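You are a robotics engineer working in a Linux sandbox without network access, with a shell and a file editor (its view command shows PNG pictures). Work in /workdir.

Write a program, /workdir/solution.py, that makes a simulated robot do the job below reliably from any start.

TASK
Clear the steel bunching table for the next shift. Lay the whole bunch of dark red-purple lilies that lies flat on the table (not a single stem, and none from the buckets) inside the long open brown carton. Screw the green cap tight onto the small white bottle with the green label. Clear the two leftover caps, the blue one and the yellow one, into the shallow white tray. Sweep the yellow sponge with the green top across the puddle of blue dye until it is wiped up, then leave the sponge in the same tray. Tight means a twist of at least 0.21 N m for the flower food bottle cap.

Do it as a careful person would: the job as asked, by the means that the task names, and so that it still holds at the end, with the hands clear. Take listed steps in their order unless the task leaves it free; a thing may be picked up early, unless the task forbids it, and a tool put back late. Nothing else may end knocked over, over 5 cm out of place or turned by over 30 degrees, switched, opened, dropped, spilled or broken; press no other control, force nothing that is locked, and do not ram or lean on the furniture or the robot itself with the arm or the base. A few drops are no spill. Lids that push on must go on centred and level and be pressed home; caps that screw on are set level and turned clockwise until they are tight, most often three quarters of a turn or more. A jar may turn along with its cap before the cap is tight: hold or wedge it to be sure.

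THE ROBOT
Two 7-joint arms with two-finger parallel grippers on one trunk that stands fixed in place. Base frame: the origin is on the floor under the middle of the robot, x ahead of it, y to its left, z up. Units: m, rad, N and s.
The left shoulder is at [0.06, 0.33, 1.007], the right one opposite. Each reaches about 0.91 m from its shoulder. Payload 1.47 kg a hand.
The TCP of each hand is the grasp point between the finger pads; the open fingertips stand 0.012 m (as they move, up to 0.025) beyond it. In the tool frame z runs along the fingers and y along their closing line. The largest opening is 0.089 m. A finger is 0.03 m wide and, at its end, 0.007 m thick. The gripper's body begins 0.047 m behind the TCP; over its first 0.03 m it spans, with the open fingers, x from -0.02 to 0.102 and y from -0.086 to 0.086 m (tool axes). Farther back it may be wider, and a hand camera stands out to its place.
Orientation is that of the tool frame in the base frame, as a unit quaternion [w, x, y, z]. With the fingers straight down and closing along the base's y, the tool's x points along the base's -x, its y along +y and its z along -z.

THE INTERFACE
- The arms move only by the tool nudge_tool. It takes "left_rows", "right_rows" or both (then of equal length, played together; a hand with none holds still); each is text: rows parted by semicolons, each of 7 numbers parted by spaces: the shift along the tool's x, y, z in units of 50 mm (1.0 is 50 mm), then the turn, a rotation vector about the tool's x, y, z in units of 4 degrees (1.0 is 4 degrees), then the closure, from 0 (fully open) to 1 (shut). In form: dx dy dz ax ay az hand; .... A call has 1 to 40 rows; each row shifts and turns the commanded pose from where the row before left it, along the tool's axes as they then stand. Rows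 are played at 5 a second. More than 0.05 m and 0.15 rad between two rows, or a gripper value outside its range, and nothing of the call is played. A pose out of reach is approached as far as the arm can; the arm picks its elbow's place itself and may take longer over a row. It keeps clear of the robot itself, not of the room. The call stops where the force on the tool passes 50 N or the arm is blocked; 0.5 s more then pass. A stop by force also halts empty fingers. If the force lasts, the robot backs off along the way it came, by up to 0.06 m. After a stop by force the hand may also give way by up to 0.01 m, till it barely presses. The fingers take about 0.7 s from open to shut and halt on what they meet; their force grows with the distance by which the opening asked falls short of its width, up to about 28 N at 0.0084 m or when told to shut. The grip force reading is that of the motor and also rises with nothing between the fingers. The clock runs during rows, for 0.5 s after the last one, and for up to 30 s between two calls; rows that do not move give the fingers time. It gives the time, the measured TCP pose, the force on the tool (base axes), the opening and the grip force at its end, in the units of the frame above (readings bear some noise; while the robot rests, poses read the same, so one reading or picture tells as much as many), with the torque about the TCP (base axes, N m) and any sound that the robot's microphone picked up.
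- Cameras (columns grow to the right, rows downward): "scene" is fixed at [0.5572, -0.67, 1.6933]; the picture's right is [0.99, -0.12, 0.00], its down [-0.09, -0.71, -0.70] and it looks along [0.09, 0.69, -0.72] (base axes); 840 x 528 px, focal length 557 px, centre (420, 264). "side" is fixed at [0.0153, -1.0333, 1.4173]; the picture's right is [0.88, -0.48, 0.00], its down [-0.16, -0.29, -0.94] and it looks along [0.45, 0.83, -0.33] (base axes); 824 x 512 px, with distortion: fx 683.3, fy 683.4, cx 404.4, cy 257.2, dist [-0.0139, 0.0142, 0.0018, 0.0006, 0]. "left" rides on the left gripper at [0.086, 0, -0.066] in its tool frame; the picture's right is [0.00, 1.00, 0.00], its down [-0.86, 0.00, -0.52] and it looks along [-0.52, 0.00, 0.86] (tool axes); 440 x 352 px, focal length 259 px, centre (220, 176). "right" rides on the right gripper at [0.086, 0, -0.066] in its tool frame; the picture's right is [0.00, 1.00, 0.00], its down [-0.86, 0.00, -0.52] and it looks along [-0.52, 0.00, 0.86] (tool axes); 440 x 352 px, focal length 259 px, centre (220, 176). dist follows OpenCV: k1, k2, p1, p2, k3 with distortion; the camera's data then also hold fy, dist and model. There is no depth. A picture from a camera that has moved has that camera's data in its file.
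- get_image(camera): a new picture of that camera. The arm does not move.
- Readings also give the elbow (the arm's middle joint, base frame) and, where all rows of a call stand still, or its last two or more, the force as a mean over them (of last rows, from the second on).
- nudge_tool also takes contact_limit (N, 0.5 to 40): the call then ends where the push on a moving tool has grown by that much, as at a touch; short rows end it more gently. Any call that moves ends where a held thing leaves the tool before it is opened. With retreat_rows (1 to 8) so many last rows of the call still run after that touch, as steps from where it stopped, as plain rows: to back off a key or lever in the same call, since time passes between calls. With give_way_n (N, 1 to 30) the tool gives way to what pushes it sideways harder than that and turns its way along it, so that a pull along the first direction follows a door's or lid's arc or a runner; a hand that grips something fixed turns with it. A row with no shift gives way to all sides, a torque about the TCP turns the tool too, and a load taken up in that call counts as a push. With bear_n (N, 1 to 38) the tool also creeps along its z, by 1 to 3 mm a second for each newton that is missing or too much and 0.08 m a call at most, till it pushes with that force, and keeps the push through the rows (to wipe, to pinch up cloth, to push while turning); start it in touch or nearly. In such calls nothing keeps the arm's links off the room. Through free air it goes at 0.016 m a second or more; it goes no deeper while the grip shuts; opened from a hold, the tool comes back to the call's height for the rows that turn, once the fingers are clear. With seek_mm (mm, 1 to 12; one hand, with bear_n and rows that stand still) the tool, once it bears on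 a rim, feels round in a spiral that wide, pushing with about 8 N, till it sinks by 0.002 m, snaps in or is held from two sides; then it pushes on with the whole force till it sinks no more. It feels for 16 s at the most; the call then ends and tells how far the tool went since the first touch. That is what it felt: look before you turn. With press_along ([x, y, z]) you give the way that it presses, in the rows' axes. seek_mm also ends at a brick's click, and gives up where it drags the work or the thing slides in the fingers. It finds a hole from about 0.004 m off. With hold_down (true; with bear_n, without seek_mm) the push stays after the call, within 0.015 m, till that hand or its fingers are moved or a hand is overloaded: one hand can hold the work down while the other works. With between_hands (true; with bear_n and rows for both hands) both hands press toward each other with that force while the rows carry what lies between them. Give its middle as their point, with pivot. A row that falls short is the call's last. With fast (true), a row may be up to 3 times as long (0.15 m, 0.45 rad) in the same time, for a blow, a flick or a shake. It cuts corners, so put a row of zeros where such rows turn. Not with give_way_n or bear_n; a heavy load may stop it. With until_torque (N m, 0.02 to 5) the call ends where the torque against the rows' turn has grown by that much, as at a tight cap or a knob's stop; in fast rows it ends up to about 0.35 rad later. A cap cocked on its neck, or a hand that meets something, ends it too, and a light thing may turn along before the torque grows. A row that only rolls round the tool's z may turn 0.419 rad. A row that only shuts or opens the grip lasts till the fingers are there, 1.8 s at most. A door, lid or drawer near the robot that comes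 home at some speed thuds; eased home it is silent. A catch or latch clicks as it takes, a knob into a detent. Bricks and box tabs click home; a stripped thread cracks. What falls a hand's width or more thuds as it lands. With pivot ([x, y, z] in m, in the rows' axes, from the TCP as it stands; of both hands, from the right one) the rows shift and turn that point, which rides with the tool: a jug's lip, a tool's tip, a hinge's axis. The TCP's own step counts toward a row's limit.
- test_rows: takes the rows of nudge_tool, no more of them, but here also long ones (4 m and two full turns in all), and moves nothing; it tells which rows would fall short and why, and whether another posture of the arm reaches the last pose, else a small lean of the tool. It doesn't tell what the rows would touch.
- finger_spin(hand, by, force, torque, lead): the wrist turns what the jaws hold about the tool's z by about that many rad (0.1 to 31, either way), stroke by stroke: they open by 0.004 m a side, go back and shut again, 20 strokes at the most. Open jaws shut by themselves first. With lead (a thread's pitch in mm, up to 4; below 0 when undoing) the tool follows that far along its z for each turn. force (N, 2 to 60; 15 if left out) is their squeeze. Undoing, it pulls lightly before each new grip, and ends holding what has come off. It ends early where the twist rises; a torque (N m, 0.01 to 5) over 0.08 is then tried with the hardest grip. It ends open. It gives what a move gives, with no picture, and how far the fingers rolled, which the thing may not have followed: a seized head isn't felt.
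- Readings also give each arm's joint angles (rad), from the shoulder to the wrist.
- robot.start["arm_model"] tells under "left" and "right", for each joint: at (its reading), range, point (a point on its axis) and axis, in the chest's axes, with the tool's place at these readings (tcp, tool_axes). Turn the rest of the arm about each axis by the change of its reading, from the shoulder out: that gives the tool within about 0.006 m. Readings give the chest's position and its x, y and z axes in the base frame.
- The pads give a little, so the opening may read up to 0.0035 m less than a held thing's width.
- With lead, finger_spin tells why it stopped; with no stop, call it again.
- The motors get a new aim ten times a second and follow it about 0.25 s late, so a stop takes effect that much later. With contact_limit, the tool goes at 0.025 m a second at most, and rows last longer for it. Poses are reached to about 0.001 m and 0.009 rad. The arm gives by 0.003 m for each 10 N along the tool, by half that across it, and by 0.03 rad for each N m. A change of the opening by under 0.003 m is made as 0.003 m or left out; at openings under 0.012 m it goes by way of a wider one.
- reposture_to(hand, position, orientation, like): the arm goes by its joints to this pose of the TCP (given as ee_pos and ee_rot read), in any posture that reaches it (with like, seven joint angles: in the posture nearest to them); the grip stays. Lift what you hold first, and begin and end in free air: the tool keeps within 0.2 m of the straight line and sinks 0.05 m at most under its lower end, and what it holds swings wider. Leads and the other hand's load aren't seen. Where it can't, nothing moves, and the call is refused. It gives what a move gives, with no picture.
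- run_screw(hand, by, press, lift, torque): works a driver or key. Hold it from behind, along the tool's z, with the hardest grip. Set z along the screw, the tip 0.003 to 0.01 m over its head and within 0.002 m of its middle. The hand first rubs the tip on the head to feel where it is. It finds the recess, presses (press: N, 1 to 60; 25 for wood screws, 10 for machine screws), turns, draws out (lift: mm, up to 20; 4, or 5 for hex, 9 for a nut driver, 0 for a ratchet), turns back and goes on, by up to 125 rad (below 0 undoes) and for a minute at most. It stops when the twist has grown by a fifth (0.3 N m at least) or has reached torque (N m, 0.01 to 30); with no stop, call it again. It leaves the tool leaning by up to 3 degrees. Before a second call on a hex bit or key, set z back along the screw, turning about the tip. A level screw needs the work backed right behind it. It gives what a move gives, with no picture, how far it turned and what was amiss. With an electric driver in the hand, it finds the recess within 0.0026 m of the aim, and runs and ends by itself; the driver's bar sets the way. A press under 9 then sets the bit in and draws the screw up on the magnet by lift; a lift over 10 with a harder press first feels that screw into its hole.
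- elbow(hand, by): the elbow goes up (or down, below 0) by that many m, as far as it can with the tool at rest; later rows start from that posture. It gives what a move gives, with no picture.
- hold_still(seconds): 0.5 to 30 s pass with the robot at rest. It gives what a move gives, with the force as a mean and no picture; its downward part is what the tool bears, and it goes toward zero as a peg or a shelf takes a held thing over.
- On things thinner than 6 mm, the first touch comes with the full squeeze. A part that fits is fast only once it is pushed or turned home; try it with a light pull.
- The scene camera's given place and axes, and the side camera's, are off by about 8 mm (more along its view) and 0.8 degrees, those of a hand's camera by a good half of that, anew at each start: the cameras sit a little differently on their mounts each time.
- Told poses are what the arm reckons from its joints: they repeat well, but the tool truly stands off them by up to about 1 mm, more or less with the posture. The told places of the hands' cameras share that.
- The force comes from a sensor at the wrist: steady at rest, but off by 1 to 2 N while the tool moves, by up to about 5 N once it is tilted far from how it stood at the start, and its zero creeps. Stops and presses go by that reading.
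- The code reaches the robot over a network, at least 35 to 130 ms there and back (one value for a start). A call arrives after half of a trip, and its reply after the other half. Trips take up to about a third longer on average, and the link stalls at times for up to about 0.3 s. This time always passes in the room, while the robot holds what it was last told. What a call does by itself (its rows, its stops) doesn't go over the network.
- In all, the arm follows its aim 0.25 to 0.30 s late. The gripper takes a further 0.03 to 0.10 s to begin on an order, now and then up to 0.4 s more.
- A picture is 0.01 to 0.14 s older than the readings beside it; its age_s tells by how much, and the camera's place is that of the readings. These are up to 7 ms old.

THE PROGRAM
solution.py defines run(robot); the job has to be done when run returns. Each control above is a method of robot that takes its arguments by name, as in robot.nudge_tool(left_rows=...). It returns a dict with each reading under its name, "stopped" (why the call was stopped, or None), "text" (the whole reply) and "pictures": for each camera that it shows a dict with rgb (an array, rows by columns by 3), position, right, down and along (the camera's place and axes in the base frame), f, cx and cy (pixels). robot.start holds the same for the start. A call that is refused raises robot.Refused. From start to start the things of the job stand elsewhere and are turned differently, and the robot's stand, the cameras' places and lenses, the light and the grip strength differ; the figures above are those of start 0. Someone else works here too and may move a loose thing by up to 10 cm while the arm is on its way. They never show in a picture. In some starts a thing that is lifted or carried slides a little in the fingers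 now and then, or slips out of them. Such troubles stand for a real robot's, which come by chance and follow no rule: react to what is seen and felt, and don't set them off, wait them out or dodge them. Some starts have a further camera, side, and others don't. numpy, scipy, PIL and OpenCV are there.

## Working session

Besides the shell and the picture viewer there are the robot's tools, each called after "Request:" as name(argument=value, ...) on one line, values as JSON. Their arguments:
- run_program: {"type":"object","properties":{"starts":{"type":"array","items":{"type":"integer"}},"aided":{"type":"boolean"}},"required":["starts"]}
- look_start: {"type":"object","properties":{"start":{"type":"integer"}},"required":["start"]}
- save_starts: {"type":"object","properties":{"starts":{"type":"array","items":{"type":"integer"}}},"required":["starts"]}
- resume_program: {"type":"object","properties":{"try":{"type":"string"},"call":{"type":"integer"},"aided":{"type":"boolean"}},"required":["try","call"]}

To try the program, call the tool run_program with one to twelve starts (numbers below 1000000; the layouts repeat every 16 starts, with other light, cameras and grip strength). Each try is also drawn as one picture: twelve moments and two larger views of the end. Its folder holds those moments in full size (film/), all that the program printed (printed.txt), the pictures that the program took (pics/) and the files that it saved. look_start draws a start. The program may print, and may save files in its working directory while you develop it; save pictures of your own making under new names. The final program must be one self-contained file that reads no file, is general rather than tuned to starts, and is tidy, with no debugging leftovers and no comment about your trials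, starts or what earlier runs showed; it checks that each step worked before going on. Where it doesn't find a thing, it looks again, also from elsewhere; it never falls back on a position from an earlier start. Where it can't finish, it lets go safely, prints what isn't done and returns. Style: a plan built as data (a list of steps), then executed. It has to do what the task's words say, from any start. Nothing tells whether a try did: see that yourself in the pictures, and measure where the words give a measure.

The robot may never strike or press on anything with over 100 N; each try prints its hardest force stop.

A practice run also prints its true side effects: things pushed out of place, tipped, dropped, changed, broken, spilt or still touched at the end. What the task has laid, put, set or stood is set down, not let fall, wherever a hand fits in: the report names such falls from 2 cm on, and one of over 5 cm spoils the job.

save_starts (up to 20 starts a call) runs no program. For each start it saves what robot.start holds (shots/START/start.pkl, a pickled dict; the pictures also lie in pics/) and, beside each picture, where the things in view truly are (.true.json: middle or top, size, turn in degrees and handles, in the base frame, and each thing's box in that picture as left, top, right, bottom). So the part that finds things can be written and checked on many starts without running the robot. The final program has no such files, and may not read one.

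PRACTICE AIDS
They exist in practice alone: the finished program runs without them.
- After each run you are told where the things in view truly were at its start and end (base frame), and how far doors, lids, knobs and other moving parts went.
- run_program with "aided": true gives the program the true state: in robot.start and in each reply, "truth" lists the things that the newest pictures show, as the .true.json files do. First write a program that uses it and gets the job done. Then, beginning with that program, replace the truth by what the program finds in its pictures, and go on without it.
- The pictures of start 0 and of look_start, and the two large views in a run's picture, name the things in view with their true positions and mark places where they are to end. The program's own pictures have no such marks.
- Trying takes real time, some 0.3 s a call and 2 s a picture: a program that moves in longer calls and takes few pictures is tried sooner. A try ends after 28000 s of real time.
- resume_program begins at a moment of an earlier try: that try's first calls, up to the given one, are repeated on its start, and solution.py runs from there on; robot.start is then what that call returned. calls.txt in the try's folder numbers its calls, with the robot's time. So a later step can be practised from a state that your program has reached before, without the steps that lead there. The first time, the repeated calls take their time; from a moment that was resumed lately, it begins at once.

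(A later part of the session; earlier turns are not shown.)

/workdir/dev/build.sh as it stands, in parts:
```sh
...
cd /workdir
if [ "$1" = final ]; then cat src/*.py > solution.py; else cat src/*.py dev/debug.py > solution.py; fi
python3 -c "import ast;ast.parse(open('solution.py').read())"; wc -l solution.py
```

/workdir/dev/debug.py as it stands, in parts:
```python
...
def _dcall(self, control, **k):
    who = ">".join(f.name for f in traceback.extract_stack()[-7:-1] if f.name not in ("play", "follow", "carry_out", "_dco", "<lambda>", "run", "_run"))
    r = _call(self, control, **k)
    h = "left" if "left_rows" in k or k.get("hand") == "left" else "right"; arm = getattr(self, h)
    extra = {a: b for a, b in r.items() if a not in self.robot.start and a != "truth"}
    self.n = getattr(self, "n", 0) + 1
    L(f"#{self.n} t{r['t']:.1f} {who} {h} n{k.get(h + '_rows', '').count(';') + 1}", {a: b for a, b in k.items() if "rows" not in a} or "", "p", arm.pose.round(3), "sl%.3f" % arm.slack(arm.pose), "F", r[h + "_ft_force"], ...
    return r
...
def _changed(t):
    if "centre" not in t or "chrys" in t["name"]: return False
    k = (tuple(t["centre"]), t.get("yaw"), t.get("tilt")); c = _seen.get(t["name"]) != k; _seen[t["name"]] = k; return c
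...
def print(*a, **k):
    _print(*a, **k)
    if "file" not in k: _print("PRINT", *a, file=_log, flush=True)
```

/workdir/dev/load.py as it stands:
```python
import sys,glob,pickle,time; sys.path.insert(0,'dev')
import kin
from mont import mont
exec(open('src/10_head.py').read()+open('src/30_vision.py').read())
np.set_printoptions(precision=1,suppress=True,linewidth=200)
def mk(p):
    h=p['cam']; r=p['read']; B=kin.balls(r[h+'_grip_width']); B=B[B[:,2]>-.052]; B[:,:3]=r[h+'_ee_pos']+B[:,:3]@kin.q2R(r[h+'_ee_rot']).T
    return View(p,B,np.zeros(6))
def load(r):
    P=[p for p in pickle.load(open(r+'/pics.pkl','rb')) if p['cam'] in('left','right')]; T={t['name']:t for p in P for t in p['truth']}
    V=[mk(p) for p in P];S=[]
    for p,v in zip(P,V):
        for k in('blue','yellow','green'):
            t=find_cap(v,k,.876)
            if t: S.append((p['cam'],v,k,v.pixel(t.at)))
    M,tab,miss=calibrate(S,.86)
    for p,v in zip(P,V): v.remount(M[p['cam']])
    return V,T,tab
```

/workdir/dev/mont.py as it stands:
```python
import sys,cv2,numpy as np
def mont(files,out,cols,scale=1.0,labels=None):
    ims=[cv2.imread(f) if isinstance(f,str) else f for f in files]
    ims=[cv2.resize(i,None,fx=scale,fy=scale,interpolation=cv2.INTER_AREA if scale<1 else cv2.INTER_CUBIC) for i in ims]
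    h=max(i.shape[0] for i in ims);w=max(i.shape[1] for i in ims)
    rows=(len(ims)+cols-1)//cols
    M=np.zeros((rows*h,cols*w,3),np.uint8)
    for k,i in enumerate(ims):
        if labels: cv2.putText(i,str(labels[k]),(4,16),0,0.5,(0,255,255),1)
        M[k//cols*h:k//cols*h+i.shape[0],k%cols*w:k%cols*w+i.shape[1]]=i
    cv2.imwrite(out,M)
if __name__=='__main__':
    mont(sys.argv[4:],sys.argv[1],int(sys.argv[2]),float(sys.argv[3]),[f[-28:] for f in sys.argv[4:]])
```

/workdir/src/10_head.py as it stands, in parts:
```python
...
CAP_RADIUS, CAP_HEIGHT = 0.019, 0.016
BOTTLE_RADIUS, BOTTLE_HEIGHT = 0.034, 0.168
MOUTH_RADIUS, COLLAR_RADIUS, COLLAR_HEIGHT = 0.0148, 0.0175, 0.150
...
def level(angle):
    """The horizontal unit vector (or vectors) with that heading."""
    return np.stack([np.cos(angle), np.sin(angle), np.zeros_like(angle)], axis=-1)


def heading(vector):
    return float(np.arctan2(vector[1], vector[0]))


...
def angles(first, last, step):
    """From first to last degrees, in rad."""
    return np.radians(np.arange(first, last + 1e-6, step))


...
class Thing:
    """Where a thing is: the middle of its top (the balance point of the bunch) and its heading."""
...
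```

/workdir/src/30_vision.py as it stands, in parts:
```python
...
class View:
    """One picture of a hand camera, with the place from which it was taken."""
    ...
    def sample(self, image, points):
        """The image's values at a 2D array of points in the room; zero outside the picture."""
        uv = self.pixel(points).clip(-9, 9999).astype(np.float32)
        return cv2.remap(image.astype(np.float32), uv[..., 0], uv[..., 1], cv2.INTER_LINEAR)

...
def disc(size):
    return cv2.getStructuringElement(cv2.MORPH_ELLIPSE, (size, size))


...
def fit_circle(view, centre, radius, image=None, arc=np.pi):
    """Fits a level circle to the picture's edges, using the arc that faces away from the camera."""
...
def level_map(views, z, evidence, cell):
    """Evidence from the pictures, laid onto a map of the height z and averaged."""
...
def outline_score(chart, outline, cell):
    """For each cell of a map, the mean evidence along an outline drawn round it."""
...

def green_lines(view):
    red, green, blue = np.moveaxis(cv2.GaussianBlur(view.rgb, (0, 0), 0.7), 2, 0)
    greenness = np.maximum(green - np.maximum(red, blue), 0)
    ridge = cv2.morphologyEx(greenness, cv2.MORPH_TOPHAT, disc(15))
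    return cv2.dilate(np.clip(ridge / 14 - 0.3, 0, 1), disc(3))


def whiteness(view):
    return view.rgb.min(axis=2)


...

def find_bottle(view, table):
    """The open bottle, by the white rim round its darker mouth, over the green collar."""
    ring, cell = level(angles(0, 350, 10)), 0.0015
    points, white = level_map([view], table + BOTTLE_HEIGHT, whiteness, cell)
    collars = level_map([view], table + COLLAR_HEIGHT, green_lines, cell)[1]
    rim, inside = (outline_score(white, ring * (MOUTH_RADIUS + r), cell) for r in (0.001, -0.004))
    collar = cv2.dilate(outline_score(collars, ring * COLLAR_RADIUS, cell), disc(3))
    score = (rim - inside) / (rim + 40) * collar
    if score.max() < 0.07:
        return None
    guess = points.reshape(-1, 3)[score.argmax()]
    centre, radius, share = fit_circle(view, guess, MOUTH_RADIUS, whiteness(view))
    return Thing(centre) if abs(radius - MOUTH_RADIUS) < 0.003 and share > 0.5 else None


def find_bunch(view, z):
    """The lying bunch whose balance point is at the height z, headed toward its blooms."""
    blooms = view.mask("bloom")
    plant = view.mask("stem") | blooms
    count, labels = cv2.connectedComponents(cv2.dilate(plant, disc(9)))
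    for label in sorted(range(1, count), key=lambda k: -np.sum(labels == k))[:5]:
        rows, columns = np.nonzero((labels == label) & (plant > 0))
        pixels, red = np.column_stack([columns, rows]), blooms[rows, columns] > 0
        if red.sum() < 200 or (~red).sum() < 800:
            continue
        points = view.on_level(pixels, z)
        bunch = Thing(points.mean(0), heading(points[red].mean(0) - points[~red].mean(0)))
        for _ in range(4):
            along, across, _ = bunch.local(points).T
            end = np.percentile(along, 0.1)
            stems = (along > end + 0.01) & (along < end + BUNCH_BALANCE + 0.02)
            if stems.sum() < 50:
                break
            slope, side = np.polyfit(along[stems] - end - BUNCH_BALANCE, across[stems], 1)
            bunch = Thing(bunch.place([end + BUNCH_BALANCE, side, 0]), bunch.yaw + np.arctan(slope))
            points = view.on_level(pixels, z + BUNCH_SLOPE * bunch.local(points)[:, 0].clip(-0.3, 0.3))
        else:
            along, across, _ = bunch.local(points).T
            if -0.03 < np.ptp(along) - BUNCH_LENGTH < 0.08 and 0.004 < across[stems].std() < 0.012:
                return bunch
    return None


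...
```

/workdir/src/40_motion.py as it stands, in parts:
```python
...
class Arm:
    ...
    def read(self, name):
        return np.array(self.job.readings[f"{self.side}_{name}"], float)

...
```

View /workdir/runs/007_start0/film.png

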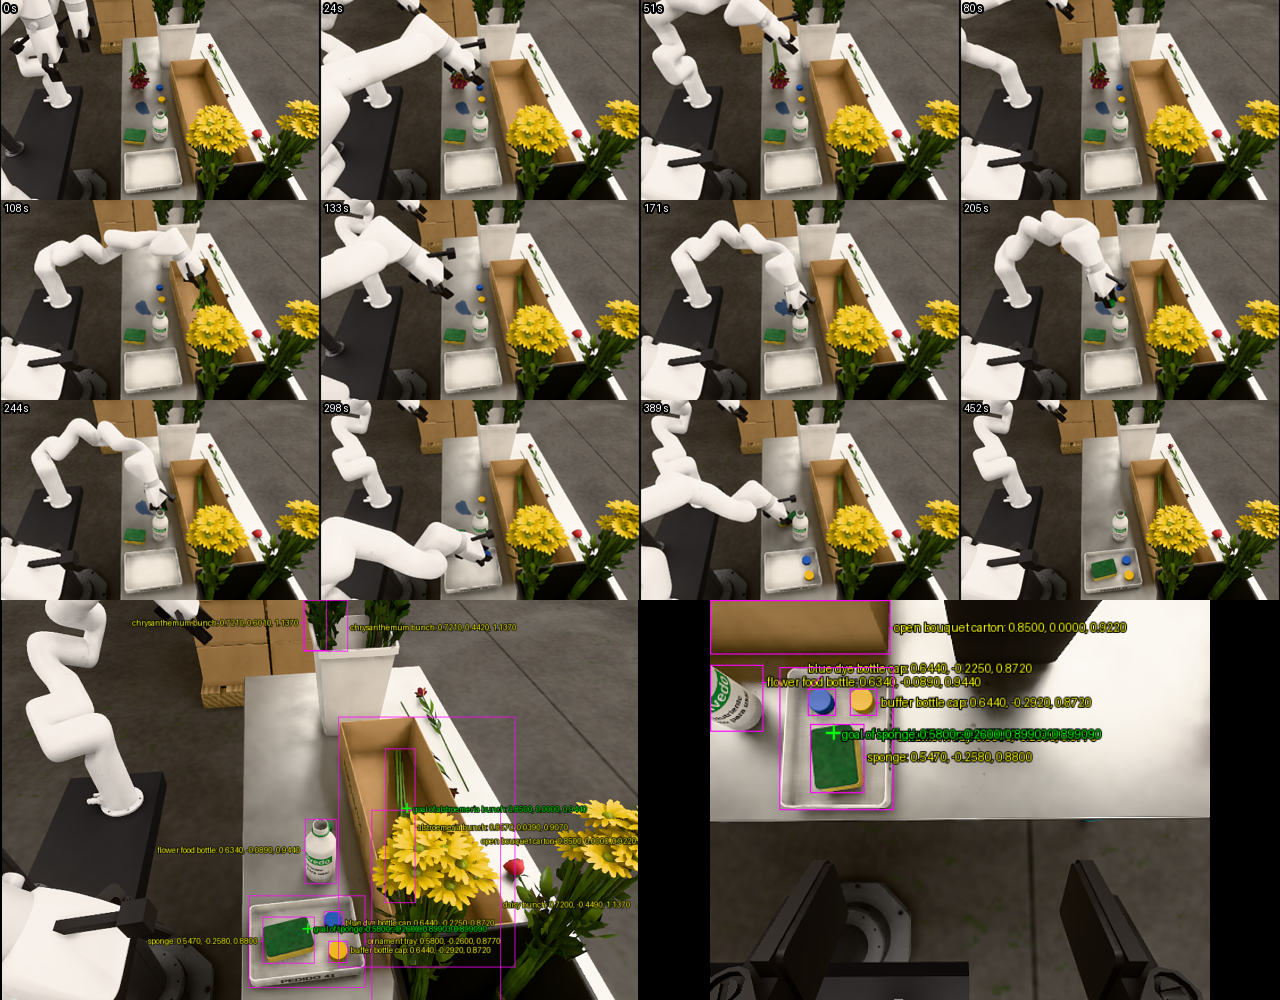

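```bash
cd /workdir; python3 dev/mont.py out/m.png 2 2 runs/007_start0/pics/058_left.png runs/007_start0/pics/077_left.png; grep -E '^#[0-9]+ t' runs/007_start0/log.txt | sed -E 's/ F \[.*\] q / q /; s/\{"(left|right) joints.*//; s/\{.left_mean.*//' | sed -E 's/ F \[.* q / q /' | head -16 | cut -c1-200; sed -n '/===== wipe up the dye$/,$p' runs/007_start0/log.txt | sed -E 's/\{"(left|right) joints.*//; s/\{.left_mean.*//; s/\| daisnch[^|]*//g; s/ M \[[^]]*\]//' | cut -c1-330
```

```text
#1 t8.0 survey>park>go>move right n33  p [ 0.401 -0.449  1.217 -0.002  0.664  0.001] sl0.254 q [-0.2, -0.8, -0.2, 2.2, 0.1, 1.1, -0.4]  
#2 t15.2 survey>park>go>move left n33  p [0.4   0.451 1.217 0.006 0.664 0.002] sl0.254 q [0.4, -1.0, -0.4, 2.2, -0.4, 1.1, 0.0]  
#5 t19.4 survey>look_from>go>move right n13  p [ 0.519 -0.12   1.219  0.002  0.66   0.001] sl0.171 q [-0.3, -0.4, 0.7, 1.9, 0.0, 1.0, 0.4]  
#7 t23.6 survey>look_from>go>move right n6  p [ 0.63  -0.048  1.2   -0.002  0.73  -0.003] sl0.103 q [-0.3, 0.2, 1.0, 1.5, -0.7, 1.0, 0.9]  
#9 t26.3 survey>look_from>go>move right n10  p [0.553 0.049 1.04  0.663 0.619 0.482] sl0.226 q [-0.5, 0.2, 1.2, 2.1, -0.5, 0.2, 0.3]  
#11 t31.1 survey>look_from>go>move right n19  p [ 0.593  0.125  1.08  -0.835  0.387 -0.02 ] sl0.020 q [0.5, 0.7, 0.6, 0.9, -0.7, 1.4, 1.8]  
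#13 t35.0 survey>look_from>go>move right n16  p [0.592 0.081 1.09  0.657 0.165 0.13 ] sl0.021 q [0.2, 0.7, 0.9, 0.9, -0.6, 1.5, 0.2]  
#15 t39.1 survey>look_from>go>move right n16  p [0.638 0.067 1.081 2.137 0.085 0.371] sl0.019 q [0.0, 0.9, 1.2, 0.9, -0.6, 1.4, -1.3]  
#17 t45.0 look_from>park>go>move right n26  p [ 0.4   -0.45   1.216 -0.002  0.664  0.003] sl0.255 q [-2.4, 1.1, 2.6, 2.2, -0.7, 1.3, 0.3]  
#18 t48.6 survey>look_from>go>move left n14  p [ 0.519  0.119  1.22  -0.002  0.662 -0.001] sl0.171 q [0.5, -0.3, 0.1, 1.9, -0.4, 1.0, 0.6]  
#20 t51.2 survey>look_from>go>move left n6  p [ 0.631  0.153  1.201 -0.     0.732 -0.002] sl0.144 q [0.4, -0.1, -0.0, 1.8, -0.3, 0.8, 0.5]  
#22 t53.5 survey>look_from>go>move left n8  p [ 0.531  0.185  1.039 -0.3    0.752 -0.23 ] sl0.344 q [0.5, -0.4, -0.2, 2.6, -0.2, 0.2, 0.2]  
#24 t58.0 survey>look_from>go>move left n19  p [ 0.619  0.195  1.08  -1.784  0.207 -0.324] sl0.127 q [0.9, 0.2, -0.8, 1.7, 0.5, 1.2, -1.9]  
#26 t62.0 survey>look_from>go>move left n16  p [ 0.638  0.15   1.09  -0.297  0.206 -0.061] sl0.080 q [1.1, 0.4, -1.1, 1.4, 0.4, 1.3, -0.2]  
#28 t65.9 survey>look_from>go>move left n16  p [0.597 0.126 1.081 1.177 0.353 0.146] sl0.128 q [1.7, 0.6, -1.6, 1.7, 0.5, 1.2, 1.2]  
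#30 t80.3 locate>look_from>go>move left n15  p [0.44  0.464 1.22  0.002 0.662 0.001] sl0.233 q [2.2, 0.7, -2.9, 2.1, 0.6, 1.2, -0.8]  
===== wipe up the dye
#136 t357.3 look_from>park>go>move right n14  p [ 0.4   -0.45   1.216 -0.     0.664  0.002] sl0.256 F [-0.1, 0.2, -0.5] w 0.0503 0.2 q [-0.2, -0.8, -0.2, 2.2, 0.1, 1.1, -0.4]  
#137 t360.1 see_dye>look_from>go>move left n10  p [0.52  0.199 1.218 0.    0.662 0.006] sl0.196 F [-0.7, 0.6, -0.4] w 0.0625 0.0 q [1.4, -0.6, -0.7, 1.9, -0.8, 1.2, 0.8]  
#138 LOOK left 
#139 t362.8 look_from>park>go>move left n10  p [ 0.4    0.451  1.216 -0.     0.666 -0.006] sl0.255 F [-0.8, 1.0, -0.5] w 0.0625 0.0 q [1.0, -1.3, -0.5, 2.2, -0.9, 1.5, 0.4]  
#140 t366.2 locate>look_from>go>move right n14  p [ 0.521 -0.12   1.22  -0.002  0.664  0.001] sl0.170 F [0.1, 0.2, -0.7] w 0.0503 0.1 q [-0.3, -0.4, 0.6, 1.9, -0.0, 1.0, 0.4]  
#141 LOOK right 
    saw | blue cap [ 0.6434 -0.2237] 0 | green cap [0.6583 0.0379] 0 | bottle [ 0.6336 -0.0885] 0 | yellow cap [ 0.644 -0.291] 0 | tray [ 0.577 -0.258] 0 | sponge [ 0.5166 -0.089 ] 166
#142 t369.6 take_sponge>take>go>move right n10  p [ 0.511 -0.088  0.953 -0.231  0.524 -0.124] sl0.271 F [-0.6, 0.2, -0.5] w 0.0751 0.1 q [-0.7, -0.2, 1.3, 2.3, -0.4, 0.6, 1.2]  
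#143 LOOK right
    saw | sponge [ 0.5168 -0.0883] 166
#144 t372.7 wipe_dye>take_sponge>take right n3 {'contact_limit': 3} p [ 0.511 -0.088  0.895 -0.241  0.524 -0.131] sl0.286 F [-0.3, -0.2, -0.5] w 0.0751 0.1 q [-1.2, -0.2, 1.8, 2.3, -0.4, 0.4, 1.2]  
#145 t374.4 wipe_dye>take_sponge>take>grip right n2  p [ 0.512 -0.087  0.897 -0.241  0.527 -0.129] sl0.285 F [-1.3, -0.3, 3.4] w 0.0474 6.8 q [-1.2, -0.2, 1.8, 2.3, -0.4, 0.4, 1.2]  
#146 t375.4 wipe_dye>take_sponge>take>move right n2  p [ 0.511 -0.087  0.908 -0.239  0.525 -0.126] sl0.284 F [-0.1, 0.4, -0.7] w 0.0466 4.3 q [-1.2, -0.2, 1.7, 2.3, -0.5, 0.5, 1.3]  
    choose_stroke -> (array([0.5784, 0.0008, 0.8967, 0.1834, 0.5307, 0.1002]), array([0.5434, 0.1896, 0.8967, 0.1834, 0.5307, 0.1002])) 0.4s
#147 t378.8 wipe_dye>go>move right n11  p [0.578 0.    0.911 0.187 0.534 0.101] sl0.211 F [-0.4, 0.2, -0.2] w 0.0466 4.5 q [-1.8, -0.4, 2.4, 2.1, -0.0, 0.3, 0.5]  
#148 t379.9 wipe_dye>lower right n1 {'contact_limit': 4.5} p [0.578 0.001 0.902 0.185 0.527 0.102] sl0.211 F [0.0, -0.2, -0.2] w 0.0466 5.4 q [-1.9, -0.4, 2.4, 2.1, 0.0, 0.3, 0.5]  
#149 t381.8 wipe_dye>lower right n10 {'contact_limit': 3} p [0.578 0.001 0.899 0.183 0.527 0.101] sl0.211 F [-0.3, -0.4, 2.0] w 0.0466 5.4 q [-1.9, -0.4, 2.4, 2.1, 0.0, 0.3, 0.5] STOP stopped in row 6 (right hand): the force on the tool changed by as much as was asked; the commanded pose now lies on the row's line, as far along 
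#150 t389.0 wipe_dye right n33 {'bear_n': 5, 'press_along': [-0.5142063063603464, 0.0016155799492130966, 0.8576650070981544]} p [0.578 0.005 0.895 0.183 0.535 0.108] sl0.212 F [-1.0, 2.1, 5.3] w 0.0474 7.1 q [-1.8, -0.4, 2.4, 2.1, 0.2, 0.3, 0.4]  
#151 t390.0 wipe_dye>move right n2  p [ 0.579 -0.003  0.908  0.179  0.534  0.091] sl0.212 F [-0.2, -0.3, -0.1] w 0.0466 5.0 q [-1.7, -0.4, 2.3, 2.1, 0.1, 0.3, 0.4]  
#152 t392.8 wipe_dye>go>move right n10  p [ 0.512 -0.088  0.912 -0.237  0.525 -0.128] sl0.282 F [0.0, 0.1, -0.8] w 0.0466 5.0 q [-1.1, -0.4, 1.6, 2.3, -0.1, 0.4, 0.9]  
#153 t395.6 see_dye>look_from>go>move left n10  p [0.52  0.199 1.218 0.    0.66  0.   ] sl0.196 F [-0.5, 1.0, -0.3] w 0.0625 0.1 q [1.4, -0.6, -0.7, 1.9, -0.8, 1.2, 0.8]  
#154 LOOK left | sponnge [0.52, -0.09, 0.888]  
===== wipe up the dye True 395.6
===== leave the sponge in the tray
#155 t399.5 stow_sponge>put_in_tray>go>move right n12  p [ 0.542 -0.258  0.944  0.15   0.536  0.077] sl0.335 F [-0.2, 0.5, -0.5] w 0.0466 5.3 q [-0.4, -0.2, 0.6, 2.5, 0.3, 0.3, -0.2]  
#156 t401.7 stow_sponge>put_in_tray>set_down>lower right n2 {'contact_limit': 4.0} p [ 0.542 -0.258  0.906  0.145  0.53   0.075] sl0.344 F [-0.1, -0.1, -0.4] w 0.0466 4.7 q [-0.4, -0.1, 0.6, 2.6, 0.2, 0.1, -0.2]  
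#157 t403.3 stow_sponge>put_in_tray>set_down>lower right n10 {'contact_limit': 2.5} p [ 0.543 -0.258  0.903  0.145  0.53   0.075] sl0.344 F [-0.5, -0.1, 1.4] w 0.0466 6.0 q [-0.4, -0.1, 0.6, 2.6, 0.2, 0.1, -0.2] STOP stopped in row 5 (right hand): the force on the tool changed by as much as was asked; the commanded pose now lies
#158 t404.7 stow_sponge>put_in_tray>set_down>let_go>grip right n2  p [ 0.542 -0.259  0.904  0.145  0.53   0.075] sl0.345 F [-0.1, 0.0, -0.1] w 0.0747 0.0 q [-0.4, -0.1, 0.6, 2.6, 0.2, 0.1, -0.2]  
#159 t405.9 stow_sponge>put_in_tray>set_down>move right n3  p [ 0.542 -0.258  0.964  0.145  0.53   0.075] sl0.326 F [0.0, -0.1, -0.2] w 0.0747 0.0 q [-0.4, -0.3, 0.5, 2.5, 0.3, 0.3, -0.2]  
#160 t408.5 look_from>park>go>move left n10  p [ 0.4    0.449  1.216 -0.002  0.662 -0.001] sl0.254 F [-0.5, 0.5, -0.4] w 0.0625 0.1 q [1.0, -1.3, -0.5, 2.2, -0.9, 1.5, 0.4]  
#161 t411.1 locate>look_from>go>move right n10  p [ 0.519 -0.12   1.218  0.004  0.664 -0.003] sl0.172 F [0.3, 0.1, -0.6] w 0.0747 0.1 q [-0.5, -0.5, 0.8, 1.9, 0.1, 1.0, 0.3]  
#162 LOOK right | sponnge [0.547, -0.258, 0.88]  
    saw | blue cap [ 0.6433 -0.2235] 0 | green cap [0.6582 0.0379] 0 | bottle [ 0.6336 -0.0883] 0 | yellow cap [ 0.6441 -0.2913] 0 | tray [ 0.577 -0.258] 0
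#163 t415.3 look_from>park>go>move right n14  p [ 0.4   -0.449  1.216 -0.002  0.666  0.003] sl0.256 F [0.1, 0.5, -0.5] w 0.0747 0.1 q [-0.3, -0.8, -0.1, 2.2, 0.2, 1.1, -0.5]  
#164 t418.8 locate>look_from>go>move left n14  p [0.521 0.12  1.22  0.002 0.66  0.001] sl0.169 F [-0.8, 1.0, -0.1] w 0.0625 0.1 q [1.4, -0.4, -0.7, 1.8, -0.7, 1.2, 0.9]  
#165 LOOK left 
    saw | blue cap [ 0.6426 -0.2236] 0 | green cap [0.6579 0.0382] 0 | bottle [ 0.6331 -0.0895] 0
#166 t423.0 look_from>park>go>move left n14  p [ 0.4    0.45   1.216 -0.002  0.664 -0.003] sl0.255 F [-0.8, 0.7, -0.7] w 0.0625 0.1 q [1.0, -1.3, -0.5, 2.2, -0.9, 1.5, 0.4]  
#167 t427.2 locate>look_from>go>move right n18  p [0.599 0.001 1.22  0.    0.662 0.004] sl0.073 F [0.0, 0.2, -0.3] w 0.0747 0.0 q [-0.2, 0.4, 1.2, 1.3, -0.9, 1.3, 1.0]  
#168 LOOK right
    saw | blue cap [ 0.6435 -0.2238] 0 | green cap [0.6584 0.0383] 0 | bottle [ 0.6336 -0.0886] 0 | yellow cap [ 0.6442 -0.2906] 0 | tray [ 0.577 -0.258] 0
#169 t432.4 look_from>park>go>move right n18  p [ 0.401 -0.452  1.217  0.002  0.664  0.005] sl0.253 F [-0.1, 0.2, -0.3] w 0.0747 0.1 q [-0.4, -0.8, -0.1, 2.2, 0.2, 1.1, -0.5]  
#170 t436.8 locate>look_from>go>move left n18  p [ 0.601 -0.     1.218 -0.     0.666  0.002] sl0.073 F [-0.7, 0.5, -0.6] w 0.0625 0.0 q [1.4, 0.3, -0.9, 1.4, -0.1, 1.1, 0.6]  
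#171 LOOK left 
    saw | blue cap [ 0.6428 -0.2245] 0 | green cap [0.6583 0.0374] 0 | yellow cap [ 0.6434 -0.2918] 0 | tray [ 0.577 -0.258] 0
#172 t441.8 look_from>park>go>move left n18  p [ 0.399  0.45   1.218 -0.002  0.664 -0.001] sl0.254 F [-0.3, 0.8, -0.5] w 0.0625 0.2 q [1.1, -1.3, -0.5, 2.2, -0.9, 1.6, 0.5]  
#173 t444.4 locate>look_from>go>move right n10  p [ 0.521 -0.25   1.217  0.002  0.658 -0.005] sl0.205 F [0.0, 0.2, -0.2] w 0.0747 0.0 q [-0.4, -0.5, 0.5, 2.0, 0.2, 0.9, -0.0]  
#174 LOOK right 
    saw | blue cap [ 0.6443 -0.2239] 0 | green cap [0.6588 0.0378] 0 | bottle [ 0.6337 -0.0881] 0 | yellow cap [ 0.6447 -0.2916] 0 | tray [ 0.58  -0.258] 0 | sponge [ 0.547  -0.2578] 9
===== leave the sponge in the tray True 444.4
#175 t446.5 free_hands>free_hand>let_go>grip right n2  p [ 0.52  -0.25   1.218  0.004  0.66  -0.003] sl0.206 F [0.1, 0.3, -0.2] w 0.0888 0.2 q [-0.4, -0.5, 0.5, 2.0, 0.2, 0.9, -0.0]  
#176 t449.1 free_hand>park>go>move right n10  p [ 0.4   -0.45   1.217 -0.004  0.664  0.001] sl0.254 F [0.3, 0.3, -0.3] w 0.0888 0.1 q [-0.4, -0.8, -0.1, 2.2, 0.2, 1.1, -0.5]  
#177 t450.5 free_hands>free_hand>let_go>grip left n2  p [ 0.4    0.45   1.218 -0.002  0.664 -0.001] sl0.253 F [-0.7, 0.8, -0.5] w 0.0873 0.0 q [1.1, -1.3, -0.5, 2.2, -0.9, 1.6, 0.5]  
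#178 t451.5 free_hands>free_hand>let_go>grip right n2  p [ 0.4   -0.45   1.217 -0.006  0.664 -0.   ] sl0.254 F [0.2, 0.4, -0.4] w 0.0888 0.1 q [-0.4, -0.8, -0.1, 2.2, 0.2, 1.1, -0.5]  
PRINT Not done: set the green cap on the bottle; screw the green cap tight[ WARN:0@0.008] global loadsave.cpp:275 findDecoder imread_('runs/007_start0/pics/058_left.png'): can't open/read file: check file path/integrity
[ WARN:0@0.008] global loadsave.cpp:275 findDecoder imread_('runs/007_start0/pics/077_left.png'): can't open/read file: check file path/integrity
Traceback (most recent call last):
  File "/workdir/dev/mont.py", line 13, in <module>
    mont(sys.argv[4:],sys.argv[1],int(sys.argv[2]),float(sys.argv[3]),[f[-28:] for f in sys.argv[4:]])
    ~~~~^^^^^^^^^^^^^^^^^^^^^^^^^^^^^^^^^^^^^^^^^^^^^^^^^^^^^^^^^^^^^^^^^^^^^^^^^^^^^^^^^^^^^^^^^^^^^^
  File "/workdir/dev/mont.py", line 4, in mont
    ims=[cv2.resize(i,None,fx=scale,fy=scale,interpolation=cv2.INTER_AREA if scale<1 else cv2.INTER_CUBIC) for i in ims]
         ~~~~~~~~~~^^^^^^^^^^^^^^^^^^^^^^^^^^^^^^^^^^^^^^^^^^^^^^^^^^^^^^^^^^^^^^^^^^^^^^^^^^^^^^^^^^^^^^^
cv2.error: OpenCV(4.12.0) /io/opencv/modules/imgproc/src/resize.cpp:4208: error: (-215:Assertion failed) !ssize.empty() in function 'resize'
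```

View /workdir/out/m.png

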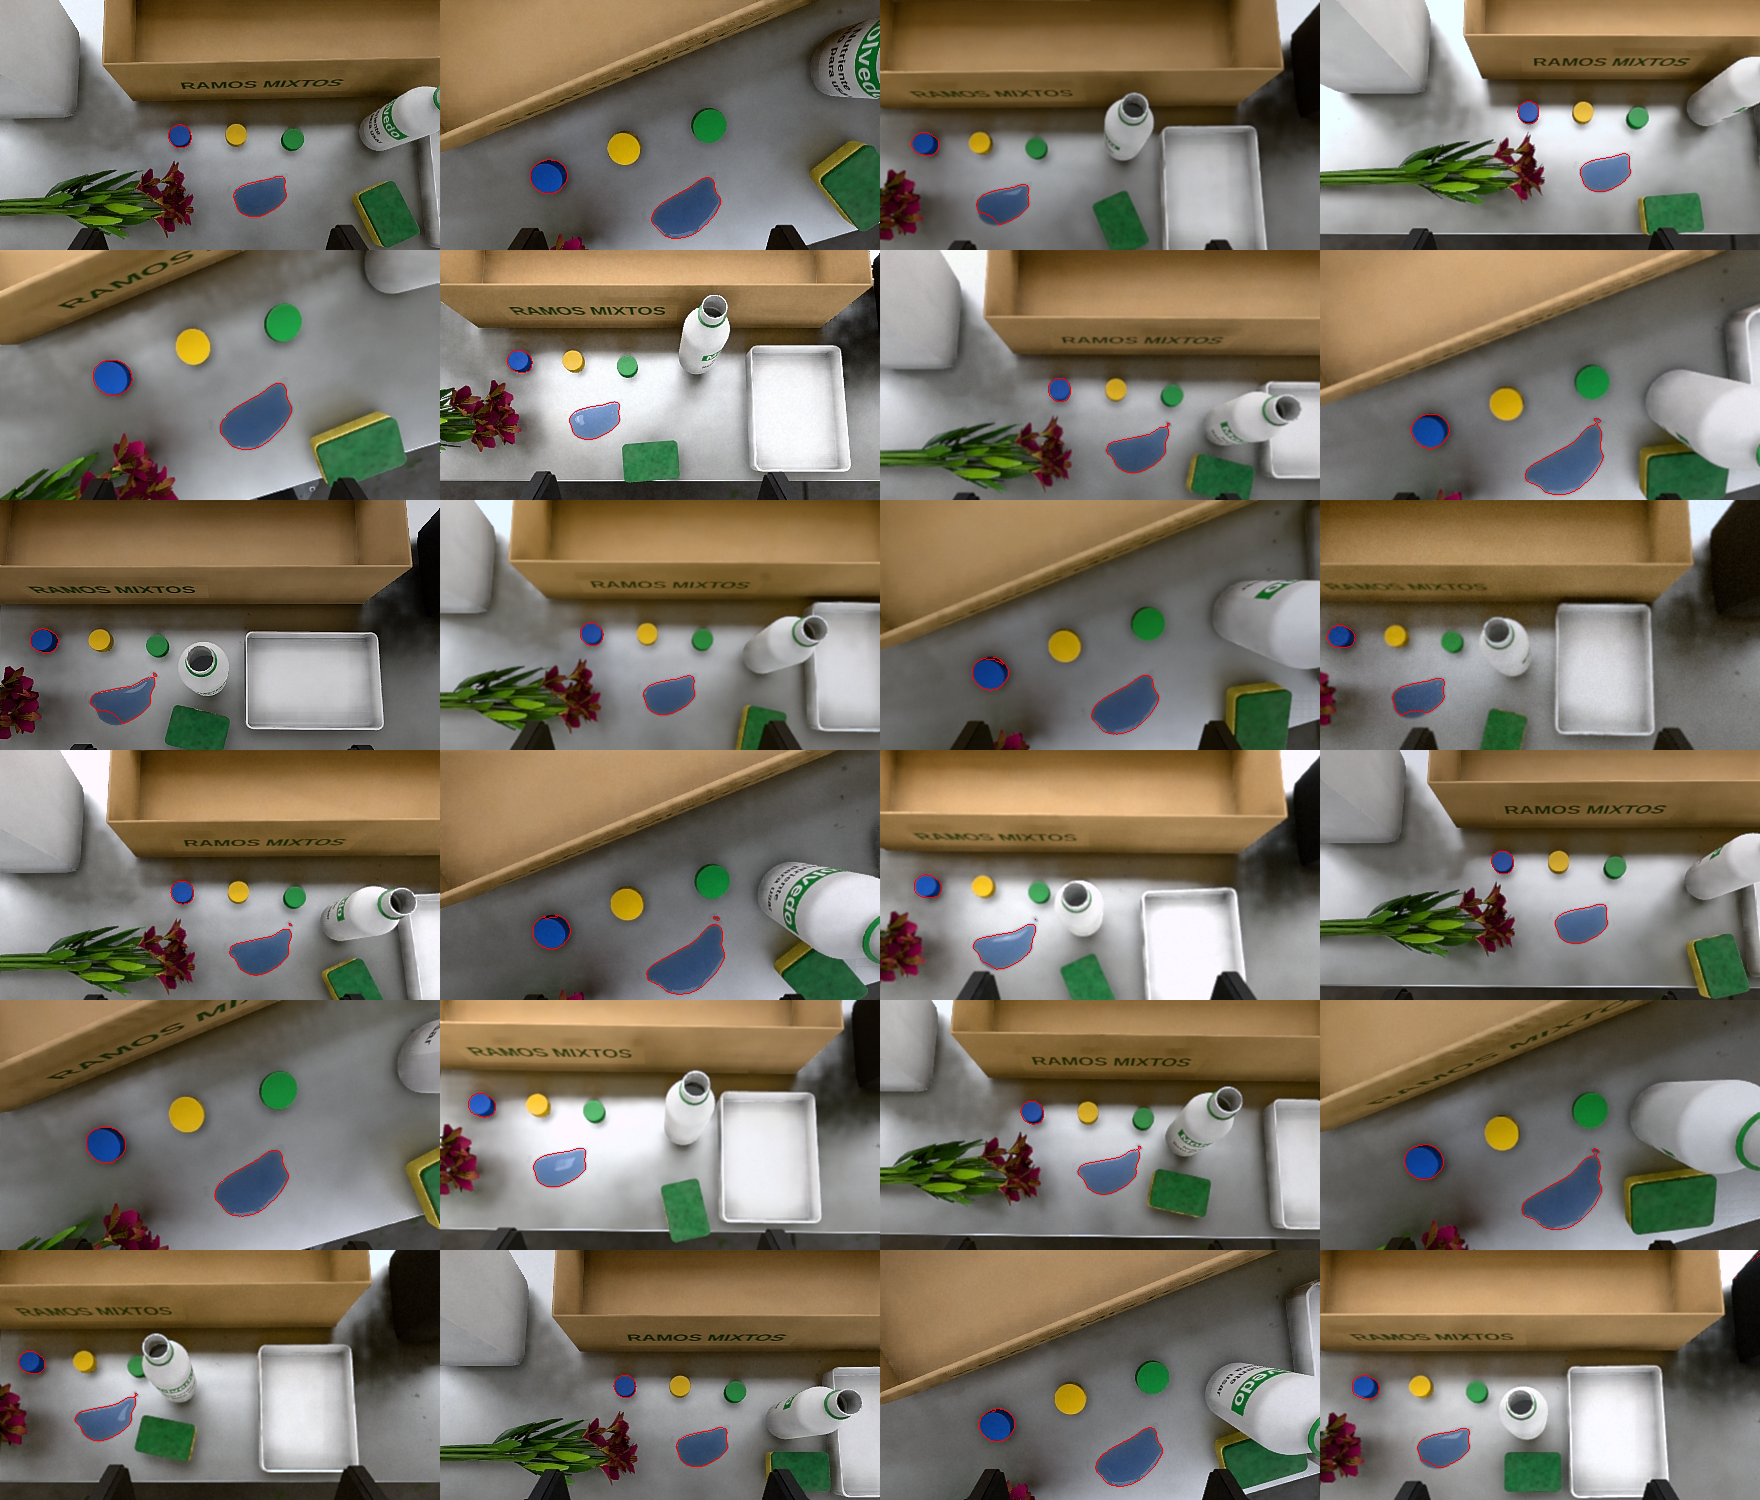

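```bash
cd /workdir; rm out/m.png; ls runs/007_start0/pics/*.png | xargs -n1 basename | tr '\n' ' '; sed -n '56,60p' runs/007_start0/calls.txt | cut -c1-100
cat > dev/rl.py <<'E'
"""load views of a run: V=views(run) -> dict n->View (with .meta)"""
import sys,glob,pickle,time,os
exec("".join(open(f).read() for f in sorted(glob.glob('/workdir/src/*.py'))))
np.set_printoptions(precision=4,suppress=True,linewidth=200)
def views(run):
    P=pickle.load(open(run+'/views.pkl','rb')); F=[f for f in sorted(glob.glob(run+'/pics/*.png')) if not os.path.basename(f).startswith('000')]
    out={}
    for p,f in zip(P,F):
        v=View({**p['picture'],'rgb':cv2.imread(f)[...,::-1]},p['fingers'],p['mount']); v.meta=p; v.file=f; out[p['n']]=v
    return out
def sheet(ims,cols,path='/workdir/out/m.png',scale=1,labels=None):
    ims=[cv2.resize(np.ascontiguousarray(i.clip(0,255).astype(np.uint8)),None,fx=scale,fy=scale,interpolation=cv2.INTER_AREA if scale<1 else cv2.INTER_CUBIC) for i in ims]
    for i,l in zip(ims,labels or []): cv2.putText(i,str(l),(3,14),0,.45,(255,0,0),1)
    ims+= [ims[0]*0]*(-len(ims)%cols)
    cv2.imwrite(path,np.vstack([np.hstack(ims[i:i+cols]) for i in range(0,len(ims),cols)])[...,::-1])
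if __name__=='__main__' and len(sys.argv)>2:
    V=views(glob.glob('/workdir/runs/'+sys.argv[1])[0]); ns=[int(a) for a in sys.argv[2:]]
    sheet([V[n].rgb for n in ns],min(3,len(ns)),labels=ns)
E
python3 dev/rl.py 007_start0 58 77 162
```

```text
000_left.png 000_right.png 000_scene.png 000_side.png 005_right.png 006_left.png 008_right.png 011_right.png 013_right.png 016_right.png 018_right.png 021_right.png 025_left.png 028_left.png 030_left.png 033_left.png 035_left.png 038_left.png 041_left.png 045_left.png 061_left.png 065_right.png 066_right.png 070_left.png 076_left.png 089_right.png 090_right.png 094_left.png 100_left.png 111_right.png 112_right.png 116_left.png 122_left.png 133_left.png 137_right.png 148_right.png 152_left.png 155_right.png 166_right.png 169_left.png 173_right.png 175_right.png 187_left.png 196_right.png 199_left.png 202_right.png 206_left.png 209_right.png 56 149.2 s nudge_tool
57 153.6 s nudge_tool
58 153.7 s get_image
59 162.1 s nudge_tool
60 166.0 s nudge_tool
```

View /workdir/out/m.png

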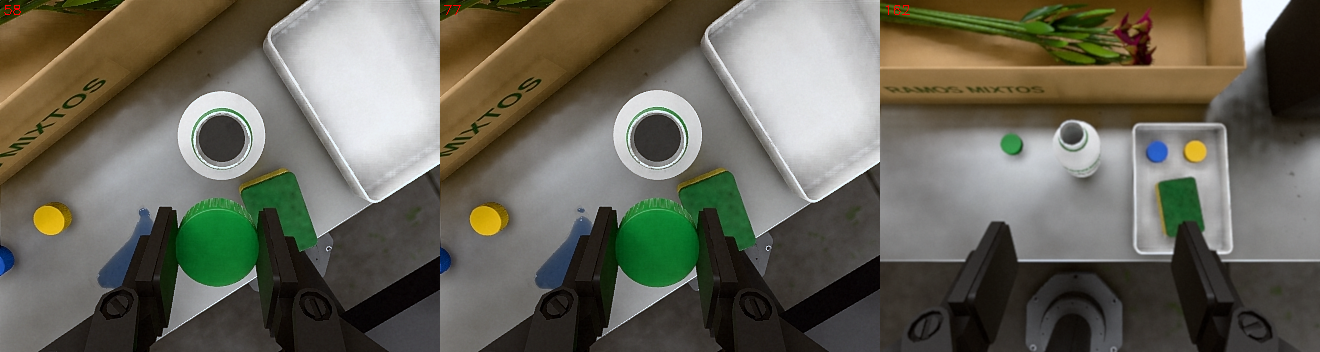

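```bash
cd /workdir; cat > dev/t6.py <<'E'
exec(open('dev/rl.py').read())
V=views('runs/007_start0'); ims=[]
for n,view in V.items():
    if len(view.meta['fingers']): continue
    table=view.meta['table']
    ring, cell = level(angles(0, 350, 10)), 0.0015
    points, white = level_map([view], table + BOTTLE_HEIGHT, whiteness, cell)
    collars = level_map([view], table + COLLAR_HEIGHT, green_lines, cell)[1]
    rim, inside = (outline_score(white, ring * (MOUTH_RADIUS + r), cell) for r in (0.001, -0.004))
    collar = cv2.dilate(outline_score(collars, ring * COLLAR_RADIUS, cell), disc(3))
    score = (rim - inside) / (rim + 40) * collar
    guess = points.reshape(-1, 3)[score.argmax()]
    print(n,score.max(),guess,fit_circle(view, guess, MOUTH_RADIUS, whiteness(view)),view.at)
    c=np.array([.634,-.089,table+BOTTLE_HEIGHT]); rr=np.arange(.010,.022,.0005)
    for a in (0,1.57,3.14,4.7): print(view.sample(whiteness(view),(c+rr[:,None]*level(a))[None])[0].astype(int))
    ims.append(view.rgb[80:300,130:310])
sheet(ims[:2],2,scale=3)
E
python3 dev/t6.py
```

```text
58 0.28432205 [ 0.634  -0.0885  1.0267] (array([ 0.6346, -0.0902,  1.0267]), np.float64(0.016278825593759635), np.float64(0.5)) [ 0.6403 -0.0925  1.1734]
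[ 50  50  51  50  46  43  86 106 167 234 226 139 104 111 177 232 230 229 231 230 230 231 231 233]
[ 50  51  50  46  50  95 110 103  92 128 190 204 139 104 195 205 200 200 202 205 208 207 205 203]
[ 52  53  52  52  45  44 108 151 150 149 148 146 199 203 143 157 198 191 190 192 191 189 191 192]
[ 47  46  50  50  50  46  37  75 140 138 174 225 223 105  45  95 202 218 216 216 217 215 215 216]
77 0.28705555 [ 0.634  -0.0885  1.0267] (array([ 0.6344, -0.0906,  1.0267]), np.float64(0.016451842191747366), np.float64(0.6458333333333334)) [ 0.6388 -0.0949  1.1713]
[ 48  47  46  48  45  40  93 141 149 208 230 177  97 104 160 226 223 223 223 223 223 221 221 222]
[ 48  46  41  45 104 124 126 126 114 157 184 153  85 169 202 198 200 199 199 200 200 200 201 205]
[ 47  46  46  46  39  50 124 149 144 140 131 154 225 164  97 161 183 182 179 178 179 181 181 181]
[ 45  45  47  47  46  48  46  37  82 140 146 190 219 186  57  45 101 216 210 207 206 207 210 210]
96 0.2835884 [ 0.634  -0.0885  1.0267] (array([ 0.6346, -0.0902,  1.0267]), np.float64(0.016537589698868045), np.float64(0.7083333333333334)) [ 0.6421 -0.0947  1.1719]
[ 42  43  43  42  42  36  57 123 157 192 202 127  91  93 118 189 204 204 202 202 203 204 203 202]
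[ 41  39  37  39  76 119 106 102  96 133 211 193 111 133 184 179 178 178 179 181 182 181 183 183]
[ 44  43  43  40  37  81 124 134 136 138 134 141 207 206 167 170 170 172 169 166 168 169 166 168]
[ 39  38  39  39  38  40  36  37 106 123 159 208 203 119  39  51 138 199 193 192 191 191 190 189]
```

```bash
cd /workdir; python3 - <<'E'
p='src/30_vision.py'; s=open(p).read()
old=s[s.index('    guess = points.reshape(-1, 3)[score.argmax()]\n    centre, radius, share = fit_circle(view, guess, MOUTH_RADIUS'):s.index('def find_bunch')]
new='''    shifts = np.array([(x, y, 0) for x, y in product(np.linspace(-0.003, 0.003, 25), repeat=2)])
    centres = points.reshape(-1, 3)[score.argmax()] + shifts
    rim, inside = (view.sample(whiteness(view), centres[:, None] + ring * (MOUTH_RADIUS + r))
                   for r in (0.0008, -0.0008))
    best = np.sqrt((rim - inside).clip(0) / (rim + 40)).mean(1).argmax()
    return Thing(centres[best]) if np.mean(rim[best] > inside[best] + 2) > 0.75 else None


'''
s=s.replace(old,new)
s=s.replace('''def green_lines(view):
    red, green, blue = np.moveaxis(cv2.GaussianBlur(view.rgb, (0, 0), 0.7), 2, 0)
    greenness = np.maximum(green - np.maximum(red, blue), 0)
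    ridge = cv2.morphologyEx(greenness, cv2.MORPH_TOPHAT, disc(15))
''','''def greenness(view):
    red, green, blue = np.moveaxis(cv2.GaussianBlur(view.rgb, (0, 0), 0.7), 2, 0)
    return np.maximum(green - np.maximum(red, blue), 0)


def green_lines(view):
    ridge = cv2.morphologyEx(greenness(view), cv2.MORPH_TOPHAT, disc(15))
''')
s=s.replace('''def find_bottle(view, table):''','''def find_held_cap(view, expected):
    """The top of the green cap between the fingers, by the stretch of its edge that they leave free."""
    away = heading(expected - view.at)
    arc, green = level(away + angles(-60, 60, 4)), greenness(view)
    centres = expected + np.array([(x, y, 0) for x, y in product(np.linspace(-0.012, 0.012, 81), repeat=2)])
    inner, outer = (view.sample(green, centres[:, None] + arc * (CAP_RADIUS + r)) for r in (-0.0007, 0.0007))
    best = (inner - outer).mean(1).argmax()
    return centres[best] if np.mean(outer[best] < 0.7 * inner[best]) > 0.5 else None


def find_bottle(view, table):''')
open(p,'w').write(s)

p='dev/debug.py'; s=open(p).read()
s=s.replace('''a != "truth"}''','''a != "truth" and "joints allow" not in a and "mean force" not in a}''')
s=s.replace('''"STOP " + r["stopped"] if r["stopped"] else ""''','''"el", np.round(r[h + "_elbow"], 2).tolist(), "STOP " + ("touch" if "changed by as much" in r["stopped"] else r["stopped"]) if r["stopped"] else ""''')
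s=s.replace('''"chrys" in t["name"]''','''"chrys" in t["name"] or "daisy" in t["name"]''')
open(p,'w').write(s)
E
cat > dev/t6.py <<'E'
exec(open('dev/load.py').read())
for r in sorted(glob.glob('runs/006*')):
    V,T,tab=load(r); b=np.array(T['flower food bottle']['centre'])
    print(r,[(i,(1000*(t.at-b)[:2]).round(1).tolist()) for i,v in enumerate(V) if (t:=find_bottle(v,tab))])
exec(open('dev/rl.py').read())
V=views('runs/007_start0'); b=np.array([.634,-.089,0])
print([(i,(1000*(t.at-b)[:2]).round(1).tolist()) for i,v in V.items() if i>30 and (t:=find_bottle(v,v.meta['table']))])
for n,v in V.items():
    if len(v.meta['fingers'])==0:
        c=np.array([t for t in v.meta['truth'] if t['name']=='flower food bottle cap'][0]['centre'])+[0,0,.008]
        print(find_held_cap(v,c+[.002,.001,0])-c)
E
python3 dev/t6.py
```

```text
runs/006_start1 [(8, [0.5, -0.8]), (9, [-0.5, -0.3])]
runs/006_start11 [(3, [0.3, 0.2]), (8, [-0.5, 0.2]), (9, [0.5, 0.2])]
runs/006_start12 [(8, [0.3, 1.0])]
runs/006_start13 [(8, [0.0, 0.5]), (9, [-0.7, 1.0])]
runs/006_start14 [(0, [0.3, 1.5]), (2, [1.8, -0.3]), (8, [1.5, -0.3]), (9, [0.0, -1.0])]
runs/006_start15 [(8, [0.8, 0.2]), (9, [0.3, 0.5])]
runs/006_start4 [(2, [1.5, -1.0]), (8, [1.8, -1.0]), (9, [0.5, 0.2]), (12, [0.8, -1.0]), (13, [1.8, -1.5])]
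runs/006_start6 [(0, [0.0, 2.0]), (2, [0.5, -1.5]), (8, [0.3, -0.0])]
[(49, [-0.5, 1.0]), (50, [-0.2, 0.7]), (58, [-1.0, -0.0]), (68, [-0.5, 0.5]), (69, [-0.5, 0.5]), (77, [-0.7, -0.3]), (87, [-0.2, 0.7]), (88, [-0.2, 0.5]), (96, [-1.0, -0.3]), (106, [-0.5, -0.8]), (119, [-0.2, 0.2]), (122, [0.0, 0.7]), (135, [0.0, 0.5]), (141, [-0.5, 0.5]), (162, [-0.5, 0.7]), (165, [-0.7, -0.5]), (168, [-0.2, 0.5]), (171, [-0.5, -0.8]), (174, [-0.2, 0.7])]
[-0.0007 -0.0005  0.    ]
[-0.0001 -0.0008  0.    ]
[ 0.0005 -0.0008  0.    ]
```

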